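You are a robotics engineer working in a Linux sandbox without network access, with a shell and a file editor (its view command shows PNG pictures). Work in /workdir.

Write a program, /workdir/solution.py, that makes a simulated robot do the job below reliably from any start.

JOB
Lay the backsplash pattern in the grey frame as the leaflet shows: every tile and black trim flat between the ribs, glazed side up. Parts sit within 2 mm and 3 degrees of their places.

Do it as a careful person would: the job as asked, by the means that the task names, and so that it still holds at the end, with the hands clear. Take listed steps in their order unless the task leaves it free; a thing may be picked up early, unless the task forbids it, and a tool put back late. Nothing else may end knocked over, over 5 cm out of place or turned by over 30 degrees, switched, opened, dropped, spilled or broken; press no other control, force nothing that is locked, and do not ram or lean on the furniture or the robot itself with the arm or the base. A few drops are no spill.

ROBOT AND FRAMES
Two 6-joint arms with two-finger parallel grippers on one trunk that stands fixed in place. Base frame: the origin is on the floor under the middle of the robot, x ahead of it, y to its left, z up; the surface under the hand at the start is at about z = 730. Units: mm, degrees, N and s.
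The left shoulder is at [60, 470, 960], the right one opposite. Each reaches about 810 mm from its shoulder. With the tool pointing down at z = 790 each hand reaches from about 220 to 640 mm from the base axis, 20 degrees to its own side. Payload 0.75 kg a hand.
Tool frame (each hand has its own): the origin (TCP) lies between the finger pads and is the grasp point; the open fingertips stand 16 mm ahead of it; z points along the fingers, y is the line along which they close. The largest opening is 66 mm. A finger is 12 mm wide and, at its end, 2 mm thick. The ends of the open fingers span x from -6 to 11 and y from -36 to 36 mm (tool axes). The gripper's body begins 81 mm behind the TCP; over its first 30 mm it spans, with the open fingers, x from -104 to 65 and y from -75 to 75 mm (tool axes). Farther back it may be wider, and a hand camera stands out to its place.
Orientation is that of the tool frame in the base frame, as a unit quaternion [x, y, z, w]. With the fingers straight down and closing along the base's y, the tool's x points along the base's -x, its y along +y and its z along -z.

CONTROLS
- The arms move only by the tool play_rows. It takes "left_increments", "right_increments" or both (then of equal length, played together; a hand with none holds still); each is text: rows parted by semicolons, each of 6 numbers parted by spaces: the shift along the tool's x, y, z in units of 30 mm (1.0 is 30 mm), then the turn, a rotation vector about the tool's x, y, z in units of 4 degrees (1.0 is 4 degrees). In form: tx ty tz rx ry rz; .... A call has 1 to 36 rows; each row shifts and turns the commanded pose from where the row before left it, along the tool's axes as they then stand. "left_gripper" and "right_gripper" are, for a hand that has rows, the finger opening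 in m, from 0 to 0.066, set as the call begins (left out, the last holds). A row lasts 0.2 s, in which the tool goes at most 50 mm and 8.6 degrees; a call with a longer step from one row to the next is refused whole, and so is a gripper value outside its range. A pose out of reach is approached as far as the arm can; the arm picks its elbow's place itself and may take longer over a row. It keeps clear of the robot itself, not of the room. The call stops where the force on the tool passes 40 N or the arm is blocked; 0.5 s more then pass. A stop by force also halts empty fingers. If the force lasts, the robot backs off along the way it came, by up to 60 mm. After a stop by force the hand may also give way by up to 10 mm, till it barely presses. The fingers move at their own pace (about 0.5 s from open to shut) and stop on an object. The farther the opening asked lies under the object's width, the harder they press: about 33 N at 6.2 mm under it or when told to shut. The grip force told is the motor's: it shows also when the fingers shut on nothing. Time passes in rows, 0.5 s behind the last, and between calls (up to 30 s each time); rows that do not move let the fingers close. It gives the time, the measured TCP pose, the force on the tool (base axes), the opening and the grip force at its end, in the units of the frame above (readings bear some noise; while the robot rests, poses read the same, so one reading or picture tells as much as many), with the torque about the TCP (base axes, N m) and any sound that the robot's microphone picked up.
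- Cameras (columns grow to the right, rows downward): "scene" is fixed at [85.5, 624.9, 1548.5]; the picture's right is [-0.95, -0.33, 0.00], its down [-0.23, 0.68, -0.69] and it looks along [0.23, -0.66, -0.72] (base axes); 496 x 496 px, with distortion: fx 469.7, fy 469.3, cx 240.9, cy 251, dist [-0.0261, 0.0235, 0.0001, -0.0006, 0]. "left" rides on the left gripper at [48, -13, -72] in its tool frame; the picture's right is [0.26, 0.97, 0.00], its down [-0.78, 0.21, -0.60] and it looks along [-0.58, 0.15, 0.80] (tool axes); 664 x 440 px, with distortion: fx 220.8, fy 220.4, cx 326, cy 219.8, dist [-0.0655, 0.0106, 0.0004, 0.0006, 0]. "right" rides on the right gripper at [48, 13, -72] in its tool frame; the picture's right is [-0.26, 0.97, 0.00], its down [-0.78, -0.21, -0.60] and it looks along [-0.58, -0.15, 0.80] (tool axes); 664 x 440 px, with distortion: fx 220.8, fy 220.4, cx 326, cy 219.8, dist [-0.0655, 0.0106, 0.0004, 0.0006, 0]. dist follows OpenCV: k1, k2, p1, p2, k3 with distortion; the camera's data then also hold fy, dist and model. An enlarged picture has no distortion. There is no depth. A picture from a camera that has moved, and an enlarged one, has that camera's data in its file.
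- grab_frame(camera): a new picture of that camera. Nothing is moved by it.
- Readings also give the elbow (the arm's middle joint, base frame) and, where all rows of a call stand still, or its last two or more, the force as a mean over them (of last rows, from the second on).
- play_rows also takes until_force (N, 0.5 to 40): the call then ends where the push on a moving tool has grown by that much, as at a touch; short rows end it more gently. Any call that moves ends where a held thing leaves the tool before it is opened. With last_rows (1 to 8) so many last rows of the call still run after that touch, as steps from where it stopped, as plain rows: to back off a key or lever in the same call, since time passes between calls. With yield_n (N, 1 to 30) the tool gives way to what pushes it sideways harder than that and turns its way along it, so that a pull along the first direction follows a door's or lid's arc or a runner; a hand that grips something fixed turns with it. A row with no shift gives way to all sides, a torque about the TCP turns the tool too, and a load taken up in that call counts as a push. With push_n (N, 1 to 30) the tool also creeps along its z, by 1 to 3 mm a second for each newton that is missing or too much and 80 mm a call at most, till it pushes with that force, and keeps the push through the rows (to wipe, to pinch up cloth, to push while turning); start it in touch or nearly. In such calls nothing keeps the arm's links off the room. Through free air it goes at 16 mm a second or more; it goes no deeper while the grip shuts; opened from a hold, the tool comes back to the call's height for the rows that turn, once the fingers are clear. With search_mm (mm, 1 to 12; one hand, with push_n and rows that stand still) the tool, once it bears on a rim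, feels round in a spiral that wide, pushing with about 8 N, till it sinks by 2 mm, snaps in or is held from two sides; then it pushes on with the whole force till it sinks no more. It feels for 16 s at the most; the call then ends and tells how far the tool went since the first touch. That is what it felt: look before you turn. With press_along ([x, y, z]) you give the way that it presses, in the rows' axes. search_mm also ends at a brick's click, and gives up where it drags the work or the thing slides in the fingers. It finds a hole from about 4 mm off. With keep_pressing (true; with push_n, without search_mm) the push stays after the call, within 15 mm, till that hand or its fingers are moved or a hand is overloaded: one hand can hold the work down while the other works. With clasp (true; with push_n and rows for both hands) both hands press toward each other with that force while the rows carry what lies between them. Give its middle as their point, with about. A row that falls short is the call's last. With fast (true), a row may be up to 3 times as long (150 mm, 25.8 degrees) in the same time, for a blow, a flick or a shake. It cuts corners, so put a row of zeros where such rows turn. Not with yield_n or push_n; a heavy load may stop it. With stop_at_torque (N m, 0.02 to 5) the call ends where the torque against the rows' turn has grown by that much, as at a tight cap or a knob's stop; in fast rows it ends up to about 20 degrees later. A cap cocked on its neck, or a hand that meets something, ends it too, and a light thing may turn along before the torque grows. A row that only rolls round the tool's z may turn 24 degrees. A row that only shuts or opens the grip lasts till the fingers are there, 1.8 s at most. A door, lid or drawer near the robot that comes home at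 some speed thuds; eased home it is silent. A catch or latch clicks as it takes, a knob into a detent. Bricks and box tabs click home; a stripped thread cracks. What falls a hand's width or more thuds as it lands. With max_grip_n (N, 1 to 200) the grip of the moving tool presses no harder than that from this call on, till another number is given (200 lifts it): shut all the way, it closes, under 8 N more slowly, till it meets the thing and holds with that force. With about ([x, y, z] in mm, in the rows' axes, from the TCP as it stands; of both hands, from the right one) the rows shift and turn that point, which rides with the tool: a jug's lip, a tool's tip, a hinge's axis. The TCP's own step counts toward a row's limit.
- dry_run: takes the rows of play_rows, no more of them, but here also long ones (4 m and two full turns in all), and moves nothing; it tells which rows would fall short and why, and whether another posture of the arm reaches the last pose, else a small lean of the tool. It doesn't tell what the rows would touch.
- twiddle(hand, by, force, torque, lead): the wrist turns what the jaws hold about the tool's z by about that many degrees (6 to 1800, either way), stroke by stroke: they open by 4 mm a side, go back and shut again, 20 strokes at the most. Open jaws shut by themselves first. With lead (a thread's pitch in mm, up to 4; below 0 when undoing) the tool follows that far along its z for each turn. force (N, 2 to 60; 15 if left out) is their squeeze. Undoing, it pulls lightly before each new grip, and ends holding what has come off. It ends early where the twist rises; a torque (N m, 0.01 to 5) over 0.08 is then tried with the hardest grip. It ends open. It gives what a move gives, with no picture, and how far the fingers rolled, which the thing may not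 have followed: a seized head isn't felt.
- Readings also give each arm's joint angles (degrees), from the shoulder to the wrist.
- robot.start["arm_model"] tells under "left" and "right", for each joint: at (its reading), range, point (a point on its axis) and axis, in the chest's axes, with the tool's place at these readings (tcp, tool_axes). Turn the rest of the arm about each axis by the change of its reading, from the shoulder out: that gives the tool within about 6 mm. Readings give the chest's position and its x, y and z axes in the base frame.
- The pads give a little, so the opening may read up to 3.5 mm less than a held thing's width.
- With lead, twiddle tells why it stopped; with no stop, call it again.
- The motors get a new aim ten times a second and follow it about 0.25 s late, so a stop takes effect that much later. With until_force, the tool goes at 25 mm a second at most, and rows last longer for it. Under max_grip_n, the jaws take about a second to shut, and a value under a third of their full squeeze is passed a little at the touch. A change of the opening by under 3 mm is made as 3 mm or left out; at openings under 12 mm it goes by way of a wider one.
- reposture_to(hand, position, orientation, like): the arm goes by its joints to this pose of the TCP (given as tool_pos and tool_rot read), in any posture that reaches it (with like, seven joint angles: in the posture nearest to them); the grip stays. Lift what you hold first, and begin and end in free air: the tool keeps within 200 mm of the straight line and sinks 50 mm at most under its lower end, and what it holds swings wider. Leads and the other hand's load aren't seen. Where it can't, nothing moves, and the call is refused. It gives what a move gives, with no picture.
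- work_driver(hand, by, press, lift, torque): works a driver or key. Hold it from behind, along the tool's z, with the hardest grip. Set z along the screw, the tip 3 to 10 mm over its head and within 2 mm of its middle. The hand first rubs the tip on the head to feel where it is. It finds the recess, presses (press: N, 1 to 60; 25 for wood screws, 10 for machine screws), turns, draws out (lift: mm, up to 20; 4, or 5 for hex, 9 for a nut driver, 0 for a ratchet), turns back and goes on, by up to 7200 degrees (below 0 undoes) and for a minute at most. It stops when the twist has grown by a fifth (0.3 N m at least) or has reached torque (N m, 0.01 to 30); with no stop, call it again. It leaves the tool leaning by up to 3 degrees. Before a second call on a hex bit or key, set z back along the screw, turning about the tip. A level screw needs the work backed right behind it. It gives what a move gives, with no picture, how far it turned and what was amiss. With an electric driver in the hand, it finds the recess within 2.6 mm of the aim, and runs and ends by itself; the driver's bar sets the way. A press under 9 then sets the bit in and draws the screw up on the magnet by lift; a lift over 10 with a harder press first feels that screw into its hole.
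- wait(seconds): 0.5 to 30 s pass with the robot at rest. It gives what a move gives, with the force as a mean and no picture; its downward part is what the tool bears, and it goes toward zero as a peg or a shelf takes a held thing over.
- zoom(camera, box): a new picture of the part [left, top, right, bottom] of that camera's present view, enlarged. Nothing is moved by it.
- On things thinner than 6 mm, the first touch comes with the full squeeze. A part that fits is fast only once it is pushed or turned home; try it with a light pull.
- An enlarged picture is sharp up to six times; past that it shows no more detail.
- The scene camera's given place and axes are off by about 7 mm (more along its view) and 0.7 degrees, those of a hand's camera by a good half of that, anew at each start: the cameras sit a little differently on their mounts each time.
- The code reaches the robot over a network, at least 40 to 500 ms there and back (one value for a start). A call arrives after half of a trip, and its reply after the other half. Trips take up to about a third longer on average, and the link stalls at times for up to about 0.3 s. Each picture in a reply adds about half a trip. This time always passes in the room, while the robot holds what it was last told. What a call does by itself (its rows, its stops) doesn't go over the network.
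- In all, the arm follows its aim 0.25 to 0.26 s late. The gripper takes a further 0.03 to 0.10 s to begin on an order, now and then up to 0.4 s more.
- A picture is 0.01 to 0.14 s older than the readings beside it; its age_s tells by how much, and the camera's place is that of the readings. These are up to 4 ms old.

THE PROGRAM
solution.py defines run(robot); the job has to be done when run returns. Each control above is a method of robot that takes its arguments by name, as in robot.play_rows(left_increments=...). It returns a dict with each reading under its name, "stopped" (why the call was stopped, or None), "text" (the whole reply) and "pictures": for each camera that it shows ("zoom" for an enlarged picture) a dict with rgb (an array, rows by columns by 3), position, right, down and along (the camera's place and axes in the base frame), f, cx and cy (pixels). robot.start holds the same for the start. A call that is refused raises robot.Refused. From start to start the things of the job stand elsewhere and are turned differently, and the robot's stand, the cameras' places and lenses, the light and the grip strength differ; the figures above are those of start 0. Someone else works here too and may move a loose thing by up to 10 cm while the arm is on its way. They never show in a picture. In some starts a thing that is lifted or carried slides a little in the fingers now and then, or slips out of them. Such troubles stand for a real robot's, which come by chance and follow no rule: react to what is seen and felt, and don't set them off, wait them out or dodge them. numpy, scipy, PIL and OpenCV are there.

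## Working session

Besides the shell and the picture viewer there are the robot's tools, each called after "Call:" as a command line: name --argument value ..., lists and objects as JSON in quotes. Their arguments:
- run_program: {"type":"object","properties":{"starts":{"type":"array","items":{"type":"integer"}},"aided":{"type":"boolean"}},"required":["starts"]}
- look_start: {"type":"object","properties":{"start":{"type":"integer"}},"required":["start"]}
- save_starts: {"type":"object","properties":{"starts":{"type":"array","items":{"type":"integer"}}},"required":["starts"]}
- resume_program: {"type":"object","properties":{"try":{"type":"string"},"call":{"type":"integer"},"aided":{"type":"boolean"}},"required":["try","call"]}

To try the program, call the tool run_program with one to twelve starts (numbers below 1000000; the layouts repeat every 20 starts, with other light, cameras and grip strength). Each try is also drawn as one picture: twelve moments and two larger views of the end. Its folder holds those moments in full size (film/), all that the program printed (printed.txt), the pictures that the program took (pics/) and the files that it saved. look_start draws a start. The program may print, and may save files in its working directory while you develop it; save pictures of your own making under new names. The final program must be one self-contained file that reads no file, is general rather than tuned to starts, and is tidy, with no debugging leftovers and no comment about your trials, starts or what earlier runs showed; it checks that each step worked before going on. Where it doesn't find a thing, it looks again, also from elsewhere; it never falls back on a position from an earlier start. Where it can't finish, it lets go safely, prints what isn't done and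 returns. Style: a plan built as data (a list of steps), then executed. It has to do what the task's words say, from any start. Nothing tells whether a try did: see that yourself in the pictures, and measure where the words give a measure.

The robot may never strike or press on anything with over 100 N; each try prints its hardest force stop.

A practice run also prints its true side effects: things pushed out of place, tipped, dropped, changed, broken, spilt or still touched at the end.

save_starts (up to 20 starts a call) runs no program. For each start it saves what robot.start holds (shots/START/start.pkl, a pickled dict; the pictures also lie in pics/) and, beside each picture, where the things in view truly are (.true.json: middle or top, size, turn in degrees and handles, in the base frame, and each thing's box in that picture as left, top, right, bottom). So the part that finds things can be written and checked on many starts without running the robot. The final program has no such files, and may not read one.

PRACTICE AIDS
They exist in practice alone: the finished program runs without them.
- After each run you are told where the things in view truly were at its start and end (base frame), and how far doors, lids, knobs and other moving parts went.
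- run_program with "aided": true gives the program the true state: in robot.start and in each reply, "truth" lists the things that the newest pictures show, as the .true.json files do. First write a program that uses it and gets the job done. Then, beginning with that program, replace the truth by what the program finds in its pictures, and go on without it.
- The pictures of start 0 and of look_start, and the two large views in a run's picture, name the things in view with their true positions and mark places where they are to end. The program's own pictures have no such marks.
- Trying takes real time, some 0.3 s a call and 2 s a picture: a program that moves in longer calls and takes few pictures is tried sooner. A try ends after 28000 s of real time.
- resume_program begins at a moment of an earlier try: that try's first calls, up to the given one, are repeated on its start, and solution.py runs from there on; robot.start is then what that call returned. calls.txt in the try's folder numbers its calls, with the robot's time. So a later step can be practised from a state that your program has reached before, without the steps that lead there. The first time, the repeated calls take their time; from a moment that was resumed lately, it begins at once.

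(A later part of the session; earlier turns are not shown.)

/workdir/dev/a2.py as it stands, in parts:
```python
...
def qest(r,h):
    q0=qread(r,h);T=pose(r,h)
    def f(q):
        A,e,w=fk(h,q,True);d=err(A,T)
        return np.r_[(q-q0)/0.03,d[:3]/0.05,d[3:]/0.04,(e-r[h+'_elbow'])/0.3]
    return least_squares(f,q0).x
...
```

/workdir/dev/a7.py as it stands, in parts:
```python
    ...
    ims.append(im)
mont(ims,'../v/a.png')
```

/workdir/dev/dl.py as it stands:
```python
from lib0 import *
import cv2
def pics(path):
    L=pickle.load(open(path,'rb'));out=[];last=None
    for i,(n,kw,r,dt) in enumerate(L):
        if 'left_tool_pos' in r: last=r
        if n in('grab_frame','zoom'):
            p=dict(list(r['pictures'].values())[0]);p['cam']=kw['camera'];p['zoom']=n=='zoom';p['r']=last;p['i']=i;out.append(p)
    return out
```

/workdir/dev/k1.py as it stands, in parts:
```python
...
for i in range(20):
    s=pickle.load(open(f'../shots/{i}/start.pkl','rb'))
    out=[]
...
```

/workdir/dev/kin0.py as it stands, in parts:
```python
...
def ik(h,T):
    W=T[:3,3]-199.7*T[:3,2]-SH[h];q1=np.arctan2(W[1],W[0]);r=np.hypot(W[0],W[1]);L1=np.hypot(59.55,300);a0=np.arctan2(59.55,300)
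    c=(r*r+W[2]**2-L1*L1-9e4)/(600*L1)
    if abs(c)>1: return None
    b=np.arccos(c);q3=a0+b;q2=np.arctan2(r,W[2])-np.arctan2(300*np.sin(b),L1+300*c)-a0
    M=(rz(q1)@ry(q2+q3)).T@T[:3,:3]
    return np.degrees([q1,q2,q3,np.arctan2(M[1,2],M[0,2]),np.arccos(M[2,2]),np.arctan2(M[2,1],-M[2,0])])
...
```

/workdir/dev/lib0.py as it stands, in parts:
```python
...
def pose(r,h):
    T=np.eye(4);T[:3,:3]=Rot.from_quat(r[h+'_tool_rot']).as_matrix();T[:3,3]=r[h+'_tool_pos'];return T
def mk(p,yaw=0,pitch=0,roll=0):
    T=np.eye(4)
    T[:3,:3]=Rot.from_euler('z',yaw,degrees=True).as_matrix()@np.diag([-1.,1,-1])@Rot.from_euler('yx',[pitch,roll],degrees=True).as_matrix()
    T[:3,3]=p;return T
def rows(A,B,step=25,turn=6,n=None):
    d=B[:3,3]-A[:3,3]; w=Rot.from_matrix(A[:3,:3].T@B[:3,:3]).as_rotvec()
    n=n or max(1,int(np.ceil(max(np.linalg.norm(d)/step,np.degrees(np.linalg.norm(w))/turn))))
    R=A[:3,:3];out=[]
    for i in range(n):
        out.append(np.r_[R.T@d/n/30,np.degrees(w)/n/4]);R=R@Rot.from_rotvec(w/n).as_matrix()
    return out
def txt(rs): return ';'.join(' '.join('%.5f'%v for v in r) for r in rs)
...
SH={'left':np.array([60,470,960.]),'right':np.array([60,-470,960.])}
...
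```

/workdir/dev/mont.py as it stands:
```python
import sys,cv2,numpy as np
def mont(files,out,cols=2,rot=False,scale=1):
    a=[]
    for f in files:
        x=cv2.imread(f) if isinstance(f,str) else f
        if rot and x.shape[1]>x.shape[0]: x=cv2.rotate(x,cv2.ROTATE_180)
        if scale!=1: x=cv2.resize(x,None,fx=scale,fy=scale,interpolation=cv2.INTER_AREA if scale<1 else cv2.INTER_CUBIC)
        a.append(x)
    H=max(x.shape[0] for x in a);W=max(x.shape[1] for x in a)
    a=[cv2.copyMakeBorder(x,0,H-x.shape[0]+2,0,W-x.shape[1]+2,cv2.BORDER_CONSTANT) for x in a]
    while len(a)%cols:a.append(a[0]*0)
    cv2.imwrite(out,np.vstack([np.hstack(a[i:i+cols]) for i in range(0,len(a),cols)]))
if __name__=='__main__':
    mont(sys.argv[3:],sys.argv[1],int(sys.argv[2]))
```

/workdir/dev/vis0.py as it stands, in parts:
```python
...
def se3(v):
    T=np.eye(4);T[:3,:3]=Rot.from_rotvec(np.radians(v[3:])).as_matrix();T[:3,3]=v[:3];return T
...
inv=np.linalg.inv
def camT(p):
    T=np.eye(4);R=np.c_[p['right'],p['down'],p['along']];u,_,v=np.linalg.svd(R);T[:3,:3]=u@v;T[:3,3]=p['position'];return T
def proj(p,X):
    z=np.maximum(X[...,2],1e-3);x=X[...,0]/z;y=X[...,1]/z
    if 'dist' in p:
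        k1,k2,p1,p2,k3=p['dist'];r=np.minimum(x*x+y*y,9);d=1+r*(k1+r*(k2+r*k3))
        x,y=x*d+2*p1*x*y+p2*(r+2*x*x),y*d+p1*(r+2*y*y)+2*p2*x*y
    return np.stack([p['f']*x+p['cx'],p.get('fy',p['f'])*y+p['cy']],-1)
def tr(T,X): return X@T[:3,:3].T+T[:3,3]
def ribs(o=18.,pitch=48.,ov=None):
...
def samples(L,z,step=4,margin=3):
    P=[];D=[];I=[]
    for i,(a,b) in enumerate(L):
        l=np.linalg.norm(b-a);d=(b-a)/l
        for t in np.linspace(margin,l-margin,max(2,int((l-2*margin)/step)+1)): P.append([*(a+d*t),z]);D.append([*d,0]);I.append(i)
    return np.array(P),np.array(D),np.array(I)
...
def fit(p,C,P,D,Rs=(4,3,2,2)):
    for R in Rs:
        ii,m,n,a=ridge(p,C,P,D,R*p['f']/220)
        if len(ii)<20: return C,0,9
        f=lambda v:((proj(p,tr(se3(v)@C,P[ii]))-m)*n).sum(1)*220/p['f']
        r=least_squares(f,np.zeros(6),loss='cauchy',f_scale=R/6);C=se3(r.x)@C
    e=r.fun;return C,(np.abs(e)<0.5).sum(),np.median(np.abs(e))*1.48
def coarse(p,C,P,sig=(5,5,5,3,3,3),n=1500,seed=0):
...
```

Call:
run_program --starts '[3]' --aided true

```text
start 3: the program ran to its end; ended at 140 s after 126 calls; force stops 0; side effects: none; picture: runs/006_start3/film.png
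truly, at the start (base frame, mm): setting frame middle [405.0, 40.0, 750.0], turned -90.0 degrees; long tile middle [355.0, 279.0, 748.0], turned 3.0 degrees; long tile middle [355.0, 445.0, 748.0], turned -2.0 degrees; long tile middle [473.0, 362.0, 748.0], turned 0.0 degrees; long tile middle [237.0, 279.0, 748.0], turned 2.0 degrees; square tile middle [407.0, -271.0, 748.0], turned -122.0 degrees; long tile middle [355.0, 362.0, 748.0], turned 3.0 degrees; long tile middle [473.0, 279.0, 748.0], turned -2.0 degrees; long tile middle [237.0, 362.0, 748.0], turned 0.0 degrees; long tile middle [473.0, 445.0, 748.0], turned 2.0 degrees; square tile middle [315.0, -365.0, 748.0], turned -93.0 degrees; square tile middle [235.0, -285.0, 748.0], turned -87.0 degrees; square tile middle [395.0, -365.0, 748.0], turned -92.0 degrees; square tile middle [475.0, -285.0, 748.0], turned -90.0 degrees; square tile middle [235.0, -365.0, 748.0], turned -88.0 degrees; square tile middle [475.0, -365.0, 748.0], turned -93.0 degrees
truly, at the end (base frame, mm): setting frame middle [404.0, 40.0, 750.0], turned -90.0 degrees; long tile middle [355.0, 279.0, 748.0], turned 3.0 degrees; long tile middle [355.0, 445.0, 748.0], turned -2.0 degrees; long tile middle [473.0, 362.0, 748.0], turned 0.0 degrees; long tile middle [237.0, 279.0, 748.0], turned 2.0 degrees; square tile middle [407.0, -271.0, 748.0], turned -122.0 degrees; long tile middle [355.0, 362.0, 748.0], turned 3.0 degrees; long tile middle [473.0, 279.0, 748.0], turned -2.0 degrees; long tile middle [237.0, 362.0, 748.0], turned 0.0 degrees; long tile middle [473.0, 445.0, 748.0], turned 2.0 degrees; square tile middle [315.0, -365.0, 748.0], turned -93.0 degrees; square tile middle [235.0, -285.0, 748.0], turned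 -87.0 degrees; square tile middle [395.0, -365.0, 748.0], turned -92.0 degrees; square tile middle [475.0, -285.0, 748.0], turned -90.0 degrees; square tile middle [235.0, -365.0, 748.0], turned -88.0 degrees; square tile middle [475.0, -365.0, 748.0], turned -93.0 degrees
time_s: 109.1
left_tool_pos: [386.7, 153.1, 770.3]
left_tool_rot: [0.002, 1.0, -0.01, 0.01]
left_ft_force: [-2.2, 1.6, 0.1]
left_wrist_torque: [-0.1, -0.19, -0.04]
left_opening: 0.0
left_finger_force: 25.8
left_joint angles: [44.1, 35.9, 0.0, 95.3, 0.0, 47.2, 43.8]
left_elbow: [220.8, 314.0, 1167.8]
right_tool_pos: [327.7, -328.9, 1000.8]
right_tool_rot: [0.0, 1.0, 0.003, -0.002]
right_ft_force: [0.8, 0.3, -0.1]
right_wrist_torque: [0.01, -0.01, 0.0]
right_opening: 66.0
right_finger_force: 0.0
right_joint angles: [27.5, -9.4, 0.0, 111.9, 0.4, 77.5, 27.4]
right_elbow: [68.9, -465.4, 1266.2]
left joints allow a turn about the tool's z of: [220.0, -130.0]
chest position: [-0.0, -0.1, 960.0]
chest axes: [[1.0, 0.0, 0.0], [0.0, 1.0, 0.0], [0.0, 0.0, 1.0]]
stopped in row 12 (left hand): the force on the tool changed by as much as was asked; the commanded pose now lies on the row's line, as far along as the tool got
after [386.6, 153.1, 770.3] [-2.1, 0.9, -0.6] [384.64 156.69 755.39]
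up10 [383.5, 155.7, 770.5] [1.9, -2.7, -3.4] [386.6 153.1 780.3]
up10 [382.9, 156.6, 780.0] [1.7, -0.7, -4.9] [386.6 153.1 790.3]
[334.7, 82.9, 777.5]
[330.99  84.68 773.35] [334.5, 83.3, 776.4] [1.88, -2.1, 1.38] None
[327.99  84.68 773.35] [330.3, 83.2, 774.3] [3.03, -3.7, 0.78] None
[324.99  84.68 773.35] [327.2, 83.8, 772.7] [3.47, -4.14, -0.16] None
[321.99  84.68 773.35] [324.0, 84.3, 771.0] [3.96, -5.38, -1.29] None
[318.99  84.68 773.35] [323.2, 84.9, 770.4] [6.25, -7.66, -0.46] None
[315.99  84.68 773.35] [321.9, 85.7, 770.6] [6.94, -7.74, -0.19] None
[312.99  84.68 773.35] [319.7, 86.6, 770.6] [6.91, -7.04, -0.26] None
[309.99  84.68 773.35] [318.1, 87.0, 770.7] [6.78, -6.82, 0.09] None
[306.99  84.68 773.35] [317.6, 87.2, 770.8] [8.96, -9.1, -1.81] None
[303.99  84.68 773.35] [317.5, 87.9, 770.7] [9.99, -9.65, -2.65] None
[300.99  84.68 773.35] [317.4, 89.0, 770.4] [12.31, -10.02, -3.83] None
[297.99  84.68 773.35] [317.2, 90.2, 771.0] [13.72, -9.74, -4.49] None
[294.99  84.68 773.35] [316.7, 91.3, 771.2] [14.42, -9.12, -3.36] None
[291.99  84.68 773.35] [316.2, 92.7, 771.3] [14.89, -8.95, -3.24] None
```

```bash
cd /workdir/dev; head -8 ../runs/006_start3/printed.txt; cat > a8.py <<'EOF'
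from a2 import *
L=pickle.load(open('../runs/006_start3/log.pkl','rb'))
last=None
for n,kw,r,dt in L:
    if kw.get('tag'):
        h,T=kw['cmd'];q=qest(r,h);c=ik(h,T)
        if last!=kw['tag'][0]: c0=c;last=kw['tag'][0];print(c0)
        print(kw['tag'],'%3d'%round((c-c0)[1]/.2),q-c0,c-q)
EOF
python3 a8.py
```

```text
time_s: 109.1
left_tool_pos: [386.7, 153.1, 770.3]
left_tool_rot: [0.002, 1.0, -0.01, 0.01]
left_ft_force: [-2.2, 1.6, 0.1]
left_wrist_torque: [-0.1, -0.19, -0.04]
left_opening: 0.0
left_finger_force: 25.8
left_joint angles: [44.1, 35.9, 0.0, 95.3, 0.0, 47.2, 43.8]
[-45.83  35.48  82.34   0.    62.18 -45.83]
A   0 [ 0.02 -0.67  0.59 -0.02  0.36 -0.01] [-0.02  0.67 -0.59  0.02 -0.36  0.01]
A   1 [ 0.06 -0.46  0.53 -0.07  0.2   0.12] [ 0.02  0.66 -0.33  0.22 -0.05  0.03]
A   2 [ 0.13 -0.11  0.56 -0.06  0.29  0.25] [ 0.03  0.51 -0.16  0.36  0.01  0.05]
A   3 [0.16 0.06 0.54 0.24 0.26 0.31] [0.08 0.54 0.06 0.21 0.19 0.14]
A   4 [0.29 0.28 0.59 0.2  0.55 0.43] [0.03 0.52 0.21 0.4  0.05 0.17]
A   5 [0.29 0.6  0.57 0.59 0.6  0.51] [0.11 0.4  0.43 0.16 0.15 0.24]
A   6 [0.42 0.78 0.71 0.57 0.7  0.9 ] [0.06 0.42 0.49 0.33 0.2  0.  ]
A   7 [0.48 1.21 0.78 0.57 1.41 1.19] [ 0.08  0.19  0.62  0.48 -0.36 -0.14]
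A   7 [0.49 1.22 0.81 0.57 1.41 1.2 ] [ 0.07  0.18  0.59  0.48 -0.36 -0.15]
A   7 [0.49 1.23 0.81 0.6  1.42 1.19] [ 0.07  0.17  0.59  0.45 -0.37 -0.14]
A   7 [0.48 1.25 0.81 0.6  1.42 1.19] [ 0.08  0.15  0.59  0.45 -0.37 -0.14]
A   6 [0.52 1.25 0.76 0.73 1.38 1.01] [-0.04 -0.05  0.44  0.17 -0.48 -0.11]
A   5 [0.5  1.25 0.73 0.58 1.37 0.99] [-0.1  -0.25  0.27  0.17 -0.62 -0.24]
A   4 [0.37 1.29 0.62 0.56 1.11 0.88] [-0.05 -0.49  0.18  0.04 -0.51 -0.28]
A   3 [0.32 1.27 0.58 0.21 0.81 0.71] [-0.08 -0.67  0.02  0.24 -0.36 -0.26]
A   2 [0.2  1.26 0.33 0.21 0.69 0.54] [-0.04 -0.86  0.07  0.09 -0.39 -0.24]
A   1 [ 0.08  1.25 -0.05  0.22  0.68 -0.09] [-0.   -1.05  0.25 -0.07 -0.53  0.24]
A   0 [ 0.05  1.22 -0.14 -0.19  0.52  0.03] [-0.05 -1.22  0.14  0.19 -0.52 -0.03]
A  -1 [ 0.04  1.18 -0.16 -0.2   0.42  0.03] [-0.12 -1.38 -0.04  0.05 -0.57 -0.18]
A  -2 [-0.03  0.99 -0.25 -0.21  0.1   0.  ] [-0.13 -1.39 -0.15 -0.09 -0.4  -0.3 ]
A  -3 [-0.14  0.85 -0.56 -0.2  -0.01 -0.48] [-0.1  -1.45 -0.04 -0.25 -0.44  0.03]
A  -4 [-0.14  0.55 -0.62 -0.76 -0.09 -0.26] [-0.18 -1.35 -0.18  0.16 -0.51 -0.34]
A  -5 [-0.19  0.34 -0.69 -0.78 -0.58 -0.27] [-0.21 -1.34 -0.31  0.03 -0.17 -0.48]
A  -6 [-0.42  0.05 -0.76 -0.78 -0.88 -1.07] [-0.06 -1.25 -0.44 -0.12 -0.02  0.17]
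A  -7 [-0.43 -0.26 -0.95 -1.29 -1.12 -0.87] [-0.13 -1.14 -0.45  0.24  0.07 -0.18]
A  -7 [-0.43 -0.28 -0.98 -1.29 -1.11 -0.87] [-0.13 -1.12 -0.42  0.24  0.06 -0.18]
A  -7 [-0.43 -0.32 -1.01 -1.29 -1.08 -0.87] [-0.13 -1.08 -0.39  0.24  0.03 -0.18]
A  -7 [-0.43 -0.36 -1.03 -1.29 -1.1  -0.87] [-0.13 -1.04 -0.37  0.24  0.05 -0.18]
A  -6 [-0.41 -0.36 -1.05 -1.25 -1.12 -0.86] [-0.07 -0.84 -0.15  0.35  0.22 -0.04]
A  -5 [-0.41 -0.37 -1.05 -1.14 -1.09 -0.84] [ 0.01 -0.63  0.05  0.39  0.34  0.09]
A  -4 [-0.42 -0.4  -1.08 -0.98 -0.68 -0.49] [ 0.1  -0.4   0.28  0.38  0.08 -0.11]
A  -3 [-0.37 -0.39 -1.05 -0.68 -0.48 -0.44] [ 0.13 -0.21  0.45  0.23  0.03 -0.01]
A  -2 [-0.12 -0.4  -0.85 -0.66 -0.47 -0.16] [-0.04  0.    0.45  0.36  0.17 -0.14]
A  -1 [-0.12 -0.36 -0.69 -0.22 -0.43 -0.3 ] [0.04 0.16 0.49 0.07 0.28 0.15]
A   0 [-0.1  -0.35 -0.32 -0.24 -0.38 -0.29] [0.1  0.35 0.32 0.24 0.38 0.29]
Aj   7 [0.5  0.92 1.3  0.69 0.74 1.01] [0.06 0.48 0.1  0.36 0.31 0.04]
Aj  -7 [-0.59 -0.09 -0.75 -0.99 -0.98 -1.23] [ 0.03 -1.31 -0.65 -0.06 -0.07  0.18]
Aj   5 [0.21 0.55 0.68 0.38 0.6  0.62] [0.19 0.45 0.32 0.37 0.15 0.13]
Aj  -5 [-0.36  0.39 -0.81 -0.57 -0.47 -0.56] [-0.04 -1.39 -0.19 -0.18 -0.28 -0.19]
Aj   6 [0.25 0.73 0.81 0.58 0.65 0.77] [0.23 0.47 0.39 0.32 0.25 0.13]
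Aj  -6 [-0.42  0.05 -0.78 -0.8  -0.63 -0.8 ] [-0.06 -1.25 -0.42 -0.1  -0.27 -0.1 ]
Aj   7 [0.45 0.96 0.8  0.6  1.   0.9 ] [0.11 0.44 0.6  0.45 0.05 0.15]
Aj   7 [0.47 0.99 1.   0.63 0.99 0.95] [0.09 0.41 0.4  0.42 0.06 0.1 ]
Aj   7 [0.47 0.99 1.04 0.63 1.   0.95] [0.09 0.41 0.36 0.42 0.05 0.1 ]
Aj   0 [ 0.13  0.97  0.33 -0.03  0.39 -0.01] [-0.13 -0.97 -0.33  0.03 -0.39  0.01]
[-50.05  51.27  53.85  27.    57.59 -61.23]
B   0 [ 0.18  0.5  -1.08 -0.59  0.59  0.44] [-0.18 -0.5   1.08  0.59 -0.59 -0.44]
B   1 [ 0.16  0.65 -1.07 -0.5   0.79  0.42] [-0.08 -0.45  1.27  0.65 -0.64 -0.27]
B   2 [ 0.17  0.68 -1.08 -0.41  0.78  0.41] [-0.01 -0.28  1.48  0.71 -0.48 -0.11]
B   3 [ 0.18  0.88 -1.   -0.27  0.99  0.54] [ 0.06 -0.28  1.6   0.72 -0.54 -0.09]
B   4 [ 0.28  0.9  -0.06 -0.09  1.01  1.01] [ 0.04 -0.1   0.86  0.69 -0.41 -0.41]
B   5 [0.29 0.93 0.42 0.22 0.88 0.94] [ 0.11  0.07  0.58  0.53 -0.13 -0.19]
B   6 [0.38 1.09 0.45 0.29 1.24 1.21] [ 0.1   0.11  0.75  0.61 -0.34 -0.31]
B   7 [0.48 1.23 0.71 0.51 1.29 1.23] [ 0.08  0.17  0.69  0.54 -0.24 -0.18]
B   7 [0.49 1.26 0.73 0.51 1.32 1.19] [ 0.07  0.14  0.67  0.54 -0.27 -0.14]
B   7 [0.5  1.27 0.74 0.51 1.31 1.19] [ 0.06  0.13  0.66  0.54 -0.26 -0.14]
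B   7 [0.51 1.28 0.8  0.5  1.26 1.23] [ 0.05  0.12  0.6   0.55 -0.21 -0.18]
B   6 [0.5  1.28 0.82 0.6  1.5  1.23] [-0.02 -0.08  0.38  0.3  -0.6  -0.33]
B   5 [0.51 1.28 0.8  0.43 1.41 1.15] [-0.11 -0.28  0.2   0.32 -0.66 -0.4 ]
B   4 [0.46 1.32 0.73 0.3  1.18 0.91] [-0.14 -0.52  0.07  0.3  -0.58 -0.31]
B   3 [0.31 1.3  0.32 0.19 1.01 0.52] [-0.07 -0.7   0.28  0.26 -0.56 -0.07]
B   2 [0.27 1.3  0.34 0.19 0.58 0.29] [-0.11 -0.9   0.06  0.11 -0.28  0.01]
B   1 [0.21 1.26 0.08 0.01 0.44 0.04] [-0.13 -1.06  0.12  0.14 -0.29  0.11]
B   0 [ 0.07  1.22 -0.52 -0.23  0.75  0.21] [-0.07 -1.22  0.52  0.23 -0.75 -0.21]
B  -1 [-0.    1.16 -0.25 -0.42  0.21  0.09] [-0.08 -1.36  0.05  0.27 -0.36 -0.24]
B  -2 [-0.11  1.12 -0.26 -0.41  0.11 -0.28] [-0.05 -1.52 -0.14  0.11 -0.41 -0.02]
B  -3 [-0.15  1.13 -0.97 -0.84  0.17 -0.31] [-0.09 -1.73  0.37  0.39 -0.62 -0.14]
B  -4 [-0.17  1.08 -1.14 -0.9  -0.02 -0.27] [-0.15 -1.88  0.34  0.3  -0.58 -0.33]
B  -5 [-0.32  1.01 -1.52 -0.89  0.06 -0.49] [-0.08 -2.01  0.52  0.14 -0.81 -0.26]
B  -6 [-0.36  0.35 -1.56 -1.2  -0.63 -0.69] [-0.12 -1.55  0.36  0.3  -0.27 -0.21]
B  -7 [-0.47  0.32 -1.87 -1.17 -0.22 -0.84] [-0.09 -1.72  0.47  0.12 -0.83 -0.21]
B  -7 [-0.47  0.26 -1.96 -1.18 -0.22 -0.87] [-0.09 -1.66  0.56  0.13 -0.83 -0.18]
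B  -7 [-0.48  0.27 -2.02 -1.17 -0.25 -0.86] [-0.08 -1.67  0.62  0.12 -0.8  -0.19]
B  -7 [-0.5   0.27 -2.09 -1.11 -0.21 -0.87] [-0.06 -1.67  0.69  0.06 -0.84 -0.18]
B  -6 [-0.5   0.12 -1.27 -1.01 -0.61 -0.89] [ 0.02 -1.32  0.07  0.11 -0.29 -0.01]
B  -5 [-0.5   0.13 -1.3  -0.99 -0.24 -0.69] [ 0.1  -1.13  0.3   0.24 -0.51 -0.06]
B  -4 [-0.47  0.11 -1.3  -1.   -0.32 -0.68] [ 0.15 -0.91  0.5   0.4  -0.28  0.08]
B  -3 [-0.43  0.1  -1.16 -0.98  0.19 -0.37] [ 0.19 -0.7   0.56  0.53 -0.64 -0.08]
B  -2 [-0.27  0.12 -0.64 -0.92 -0.09 -0.38] [ 0.11 -0.52  0.24  0.62 -0.21  0.08]
B  -1 [-0.26  0.09 -0.59 -0.27  0.18 -0.47] [ 0.18 -0.29  0.39  0.12 -0.33  0.32]
B   0 [-0.25  0.07 -0.54 -0.22  0.63 -0.21] [ 0.25 -0.07  0.54  0.22 -0.63  0.21]
Bj   7 [0.55 1.31 0.13 0.42 1.41 1.3 ] [ 0.01  0.09  1.27  0.63 -0.36 -0.25]
Bj  -7 [-0.41  0.92 -2.98 -1.45  0.29 -0.16] [-0.15 -2.32  1.58  0.4  -1.34 -0.89]
Bj   5 [ 0.26  1.13 -1.08 -0.01  1.92  1.01] [ 0.14 -0.13  2.08  0.76 -1.17 -0.26]
Bj  -5 [-0.53  0.91 -1.66 -0.93  0.22 -0.49] [ 0.13 -1.91  0.66  0.18 -0.97 -0.26]
Bj   6 [ 0.28  0.96 -0.19  0.41  1.77  1.01] [ 0.2   0.24  1.39  0.49 -0.87 -0.11]
Bj  -6 [-0.69  0.28 -0.95 -0.71 -0.24 -1.06] [ 0.21 -1.48 -0.25 -0.19 -0.66  0.16]
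Bj   7 [0.44 0.99 0.76 0.58 1.22 1.  ] [ 0.12  0.41  0.64  0.47 -0.17  0.05]
Bj   7 [0.44 1.07 0.76 0.59 1.48 1.01] [ 0.12  0.33  0.64  0.46 -0.43  0.04]
Bj   7 [0.45 1.08 0.77 0.59 1.51 1.02] [ 0.11  0.32  0.63  0.46 -0.46  0.03]
Bj   0 [ 0.1   1.03 -0.3  -0.28  1.15  0.54] [-0.1  -1.03  0.3   0.28 -1.15 -0.54]
```

```bash
cd /workdir/dev; cat > e4.py <<'EOF'
import re
def run(robot):
    for h,s in(('left',1),('right',-1)):
        A=pose(robot.start,h)
        for y in(0,100,260,470):
            for yaw,pitch,roll in((0,0,0),(0,15,0),(0,-15,0),(0,-25,0),(-90*s,0,0),(-90*s,-15,0),(-90*s,-30,0),(90*s,0,0),(90*s,30,0),(-90*s,0,10),(-90*s,0,-10)):
                if h=='right' and y!=470 and y!=0: continue
                B=mk([330,y*s,768],yaw,pitch,roll);C=B.copy();C[0,3]=170
                U=B.copy();U[2,3]=900
                rs=rows(A,U,n=1)+rows(U,B,n=1)+rows(B,C,n=32)
                try: t=robot.dry_run(**{h+'_increments':txt(rs)})['text']
                except robot.Refused as e: t=str(e)
                m=re.search(r'rows? (\d+)',t)
                print(h,y,yaw,pitch,roll,'x=',330-5*(int(m.group(1))-2) if m else None,t[:110] if y==0 and yaw==0 else re.findall(r'\((.*?);',t)[:1])
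EOF
cat lib0.py e4.py > ../solution.py
cat > a9.py <<'EOF'
from a2 import *
from mont import mont
def rectify(p,C,z,x0=-260,x1=260,y0=-480,y1=480,k=1.4):
    xs=np.arange(x1,x0,-1/k);ys=np.arange(y1,y0,-1/k);Y,X=np.meshgrid(ys,xs)
    Q=tr(C,np.stack([X,Y,X*0+z],-1));uv=proj(p,Q).astype(np.float32);uv[(Q[...,2]<10)|(np.hypot(Q[...,0],Q[...,1])>2.4*Q[...,2])]=-9
    im=cv2.remap(p['rgb'][...,::-1].copy(),uv[...,0],uv[...,1],cv2.INTER_LINEAR)
    for x in range(-250,260,50): cv2.line(im,(0,int((x1-x)*k)),(im.shape[1],int((x1-x)*k)),(0,0,255),1);cv2.putText(im,str(x),(0,int((x1-x)*k)),0,.4,(0,255,255))
    for y in range(-450,480,50): cv2.line(im,(int((y1-y)*k),0),(int((y1-y)*k),2000),(0,0,255),1);cv2.putText(im,str(y),(int((y1-y)*k),10),0,.4,(0,255,255))
    return im
P,D,I=samples(ribs(17),5);Pc=samples(ribs(17),2,10)[0];ims=[]
for i in(13,):
  s=pickle.load(open(f'../shots/{i}/start.pkl','rb'))
  for h in SH:
    p=s['pictures'][h];C0=inv(camT(p))@se3([555,40,754,0,0,0])
    C,n,e=max([fit(p,coarse(p,C0,Pc,seed=k),P,D,(4,3,2)) for k in range(3)],key=lambda r:r[1]);print(n,e)
    ims.append(rectify(p,C,0))
mont(ims,'../v/a.png',1)
EOF
sed -i 's/np.linalg.norm(X\[ii\],axis=1)<p\[.f.\]\*1.3/np.linalg.norm(X[ii],axis=1)<p["f"]*2.3/' vis0.py; python3 a9.py
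```

```text
173 0.3332534800094054
225 0.2914476779527667
```

Call:
run_program --starts '[0]' --aided true

```text
start 0: the program ran to its end; ended at 7 s after 66 calls; force stops 0; side effects: none; picture: runs/007_start0/film.png
truly, at the start (base frame, mm): setting frame middle [405.0, -60.0, 750.0], turned -90.0 degrees; long tile middle [355.0, 179.0, 748.0], turned 3.0 degrees; long tile middle [355.0, 345.0, 748.0], turned -2.0 degrees; long tile middle [473.0, 262.0, 748.0], turned 0.0 degrees; long tile middle [237.0, 179.0, 748.0], turned 2.0 degrees; square tile middle [396.0, -371.0, 748.0], turned -119.0 degrees; long tile middle [355.0, 262.0, 748.0], turned 3.0 degrees; long tile middle [473.0, 179.0, 748.0], turned -2.0 degrees; long tile middle [237.0, 262.0, 748.0], turned 0.0 degrees; long tile middle [473.0, 345.0, 748.0], turned 2.0 degrees; square tile middle [315.0, -465.0, 748.0], turned -93.0 degrees; square tile middle [235.0, -385.0, 748.0], turned -87.0 degrees; square tile middle [395.0, -465.0, 748.0], turned -92.0 degrees; square tile middle [485.0, -373.0, 748.0], turned 118.0 degrees; square tile middle [235.0, -465.0, 748.0], turned -88.0 degrees; square tile middle [475.0, -465.0, 748.0], turned -93.0 degrees
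truly, at the end (base frame, mm): setting frame middle [405.0, -60.0, 750.0], turned -90.0 degrees; long tile middle [355.0, 179.0, 748.0], turned 3.0 degrees; long tile middle [355.0, 345.0, 748.0], turned -2.0 degrees; long tile middle [473.0, 262.0, 748.0], turned 0.0 degrees; long tile middle [237.0, 179.0, 748.0], turned 2.0 degrees; square tile middle [396.0, -371.0, 748.0], turned -119.0 degrees; long tile middle [355.0, 262.0, 748.0], turned 3.0 degrees; long tile middle [473.0, 179.0, 748.0], turned -2.0 degrees; long tile middle [237.0, 262.0, 748.0], turned 0.0 degrees; long tile middle [473.0, 345.0, 748.0], turned 2.0 degrees; square tile middle [315.0, -465.0, 748.0], turned -93.0 degrees; square tile middle [235.0, -385.0, 748.0], turned -87.0 degrees; square tile middle [395.0, -465.0, 748.0], turned -92.0 degrees; square tile middle [485.0, -373.0, 748.0], turned 118.0 degrees; square tile middle [235.0, -465.0, 748.0], turned -88.0 degrees; square tile middle [475.0, -465.0, 748.0], turned -93.0 degrees
e robot's body"]
left 470 0 -15 0 x= 255 ["row 17: the arm would meet the robot's body"]
left 470 0 -25 0 x= 330 ["row 2: the arm can't take that pose from this posture"]
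left 470 -90 0 0 x= 240 ["row 20: the arm would meet the robot's body"]
left 470 -90 -15 0 x= 245 ["row 19: the arm would meet the robot's body"]
left 470 -90 -30 0 x= 245 ["row 19: the arm would meet the robot's body"]
left 470 90 0 0 x= 240 ["row 20: the arm would meet the robot's body"]
left 470 90 30 0 x= 245 ["row 19: the arm would meet the robot's body"]
left 470 -90 0 10 x= 225 ["row 23: the arm would meet the robot's body"]
left 470 -90 0 -10 x= 260 ["row 16: the arm would meet the robot's body"]
right 0 0 0 0 x= 335 right hand would fall short: row 1, 2, 3, 4, 5, 6, 7, 8, 9, 10, 11, 12, 13, 14, 15, 16, 17, 18, 19, 20, 21, 22
right 0 0 15 0 x= 335 right hand would fall short: row 1, 2, 3, 4, 5, 6, 7, 8, 9, 10, 11, 12, 13, 14, 15, 16, 17, 18, 19, 20, 21, 22
right 0 0 -15 0 x= 335 right hand would fall short: row 1, 2, 3, 4, 5, 6, 7, 8, 9, 10, 11, 12, 13, 14, 15, 16, 17, 18, 19, 20, 21, 22
right 0 0 -25 0 x= 335 right hand would fall short: row 1, 2, 3, 4, 5, 6, 7, 8, 9, 16, 17, 18, 19, 20, 21, 22, 23, 24, 25, 26, 27, 28
right 0 90 0 0 x= 335 ['row 1: the arm would meet the other arm']
right 0 90 -15 0 x= 335 ['row 1: the arm would meet the other arm']
right 0 90 -30 0 x= 335 ['row 1: the arm would meet the other arm']
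right 0 -90 0 0 x= 335 ['row 1: the arm would meet the other arm']
right 0 -90 30 0 x= 335 ['row 1: the arm would meet the other arm']
right 0 90 0 10 x= 335 ['row 1: the arm would meet the other arm']
right 0 90 0 -10 x= 335 ['row 1: the arm would meet the other arm']
right 470 0 0 0 x= 225 ["row 23: the arm would meet the robot's body"]
right 470 0 15 0 x= 200 ["row 28: the arm would meet the robot's body"]
right 470 0 -15 0 x= 265 ["row 15: the arm can't take that pose from this posture"]
right 470 0 -25 0 x= 260 ["row 16: the arm would meet the robot's body"]
right 470 90 0 0 x= 235 ["row 21: the arm would meet the robot's body"]
right 470 90 -15 0 x= 240 ["row 20: the arm would meet the robot's body"]
right 470 90 -30 0 x= 245 ["row 19: the arm would meet the robot's body"]
right 470 -90 0 0 x= 235 ["row 21: the arm would meet the robot's body"]
right 470 -90 30 0 x= 245 ["row 19: the arm would meet the robot's body"]
right 470 90 0 10 x= 255 ["row 17: the arm would meet the robot's body"]
right 470 90 0 -10 x= 220 ["row 24: the arm would meet the robot's body"]
```

```bash
cd /workdir/runs; cut -c1-150 007*/printed.txt
```

```text
left 0 0 0 0 x= 195 left hand would fall short: row 29, 30, 31, 32, 33, 34 (row 29: the arm would meet the robot's body; short by 
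left 0 0 15 0 x= 185 left hand would fall short: row 31, 32, 33, 34 (row 31: the arm would meet the robot's body; short by 4.0 mm a
left 0 0 -15 0 x= 245 left hand would fall short: row 19, 20, 21, 22, 23, 24, 25, 26, 27, 28, 29, 30, 31, 32, 33, 34 (row 19: the ar
left 0 0 -25 0 x= 265 left hand would fall short: row 15, 16, 17, 18, 19, 20, 21, 22, 23, 24, 25, 26, 27, 28, 29, 30, 31, 32, 33, 34
left 0 -90 0 0 x= 230 ["row 22: the arm would meet the robot's body"]
left 0 -90 -15 0 x= 230 ["row 22: the arm would meet the robot's body"]
left 0 -90 -30 0 x= 245 ["row 19: the arm would meet the robot's body"]
left 0 90 0 0 x= 230 ["row 22: the arm would meet the robot's body"]
left 0 90 30 0 x= 245 ["row 19: the arm would meet the robot's body"]
left 0 -90 0 10 x= 220 ["row 24: the arm would meet the robot's body"]
left 0 -90 0 -10 x= 240 ["row 20: the arm would meet the robot's body"]
left 100 0 0 0 x= 200 ["row 28: the arm would meet the robot's body"]
left 100 0 15 0 x= 185 ["row 31: the arm would meet the robot's body"]
left 100 0 -15 0 x= 250 ["row 18: the arm would meet the robot's body"]
left 100 0 -25 0 x= 265 ["row 15: the arm would meet the robot's body"]
left 100 -90 0 0 x= 230 ["row 22: the arm would meet the robot's body"]
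left 100 -90 -15 0 x= 230 ["row 22: the arm would meet the robot's body"]
left 100 -90 -30 0 x= 245 ["row 19: the arm would meet the robot's body"]
left 100 90 0 0 x= 230 ["row 22: the arm would meet the robot's body"]
left 100 90 30 0 x= 245 ["row 19: the arm would meet the robot's body"]
left 100 -90 0 10 x= 220 ["row 24: the arm would meet the robot's body"]
left 100 -90 0 -10 x= 255 ["row 17: the arm would meet the robot's body"]
left 260 0 0 0 x= 200 ["row 28: the arm would meet the robot's body"]
left 260 0 15 0 x= 185 ["row 31: the arm would meet the robot's body"]
left 260 0 -15 0 x= 255 ["row 17: the arm would meet the robot's body"]
left 260 0 -25 0 x= 265 ["row 15: the arm would meet the robot's body"]
left 260 -90 0 0 x= 230 ["row 22: the arm would meet the robot's body"]
left 260 -90 -15 0 x= 230 ["row 22: the arm would meet the robot's body"]
left 260 -90 -30 0 x= 245 ["row 19: the arm would meet the robot's body"]
left 260 90 0 0 x= 230 ["row 22: the arm would meet the robot's body"]
left 260 90 30 0 x= 245 ["row 19: the arm would meet the robot's body"]
left 260 -90 0 10 x= 220 ["row 24: the arm would meet the robot's body"]
left 260 -90 0 -10 x= 255 ["row 17: the arm would meet the robot's body"]
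left 470 0 0 0 x= 225 ["row 23: the arm would meet the robot's body"]
left 470 0 15 0 x= 200 ["row 28: the arm would meet the robot's body"]
left 470 0 -15 0 x= 255 ["row 17: the arm would meet the robot's body"]
left 470 0 -25 0 x= 330 ["row 2: the arm can't take that pose from this posture"]
left 470 -90 0 0 x= 240 ["row 20: the arm would meet the robot's body"]
left 470 -90 -15 0 x= 245 ["row 19: the arm would meet the robot's body"]
left 470 -90 -30 0 x= 245 ["row 19: the arm would meet the robot's body"]
left 470 90 0 0 x= 240 ["row 20: the arm would meet the robot's body"]
left 470 90 30 0 x= 245 ["row 19: the arm would meet the robot's body"]
left 470 -90 0 10 x= 225 ["row 23: the arm would meet the robot's body"]
left 470 -90 0 -10 x= 260 ["row 16: the arm would meet the robot's body"]
right 0 0 0 0 x= 335 right hand would fall short: row 1, 2, 3, 4, 5, 6, 7, 8, 9, 10, 11, 12, 13, 14, 15, 16, 17, 18, 19, 20, 21, 22
right 0 0 15 0 x= 335 right hand would fall short: row 1, 2, 3, 4, 5, 6, 7, 8, 9, 10, 11, 12, 13, 14, 15, 16, 17, 18, 19, 20, 21, 22
right 0 0 -15 0 x= 335 right hand would fall short: row 1, 2, 3, 4, 5, 6, 7, 8, 9, 10, 11, 12, 13, 14, 15, 16, 17, 18, 19, 20, 21, 22
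right 0 0 -25 0 x= 335 right hand would fall short: row 1, 2, 3, 4, 5, 6, 7, 8, 9, 16, 17, 18, 19, 20, 21, 22, 23, 24, 25, 26, 27, 28
right 0 90 0 0 x= 335 ['row 1: the arm would meet the other arm']
right 0 90 -15 0 x= 335 ['row 1: the arm would meet the other arm']
right 0 90 -30 0 x= 335 ['row 1: the arm would meet the other arm']
right 0 -90 0 0 x= 335 ['row 1: the arm would meet the other arm']
right 0 -90 30 0 x= 335 ['row 1: the arm would meet the other arm']
right 0 90 0 10 x= 335 ['row 1: the arm would meet the other arm']
right 0 90 0 -10 x= 335 ['row 1: the arm would meet the other arm']
right 470 0 0 0 x= 225 ["row 23: the arm would meet the robot's body"]
right 470 0 15 0 x= 200 ["row 28: the arm would meet the robot's body"]
right 470 0 -15 0 x= 265 ["row 15: the arm can't take that pose from this posture"]
right 470 0 -25 0 x= 260 ["row 16: the arm would meet the robot's body"]
right 470 90 0 0 x= 235 ["row 21: the arm would meet the robot's body"]
right 470 90 -15 0 x= 240 ["row 20: the arm would meet the robot's body"]
right 470 90 -30 0 x= 245 ["row 19: the arm would meet the robot's body"]
right 470 -90 0 0 x= 235 ["row 21: the arm would meet the robot's body"]
right 470 -90 30 0 x= 245 ["row 19: the arm would meet the robot's body"]
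right 470 90 0 10 x= 255 ["row 17: the arm would meet the robot's body"]
right 470 90 0 -10 x= 220 ["row 24: the arm would meet the robot's body"]
```

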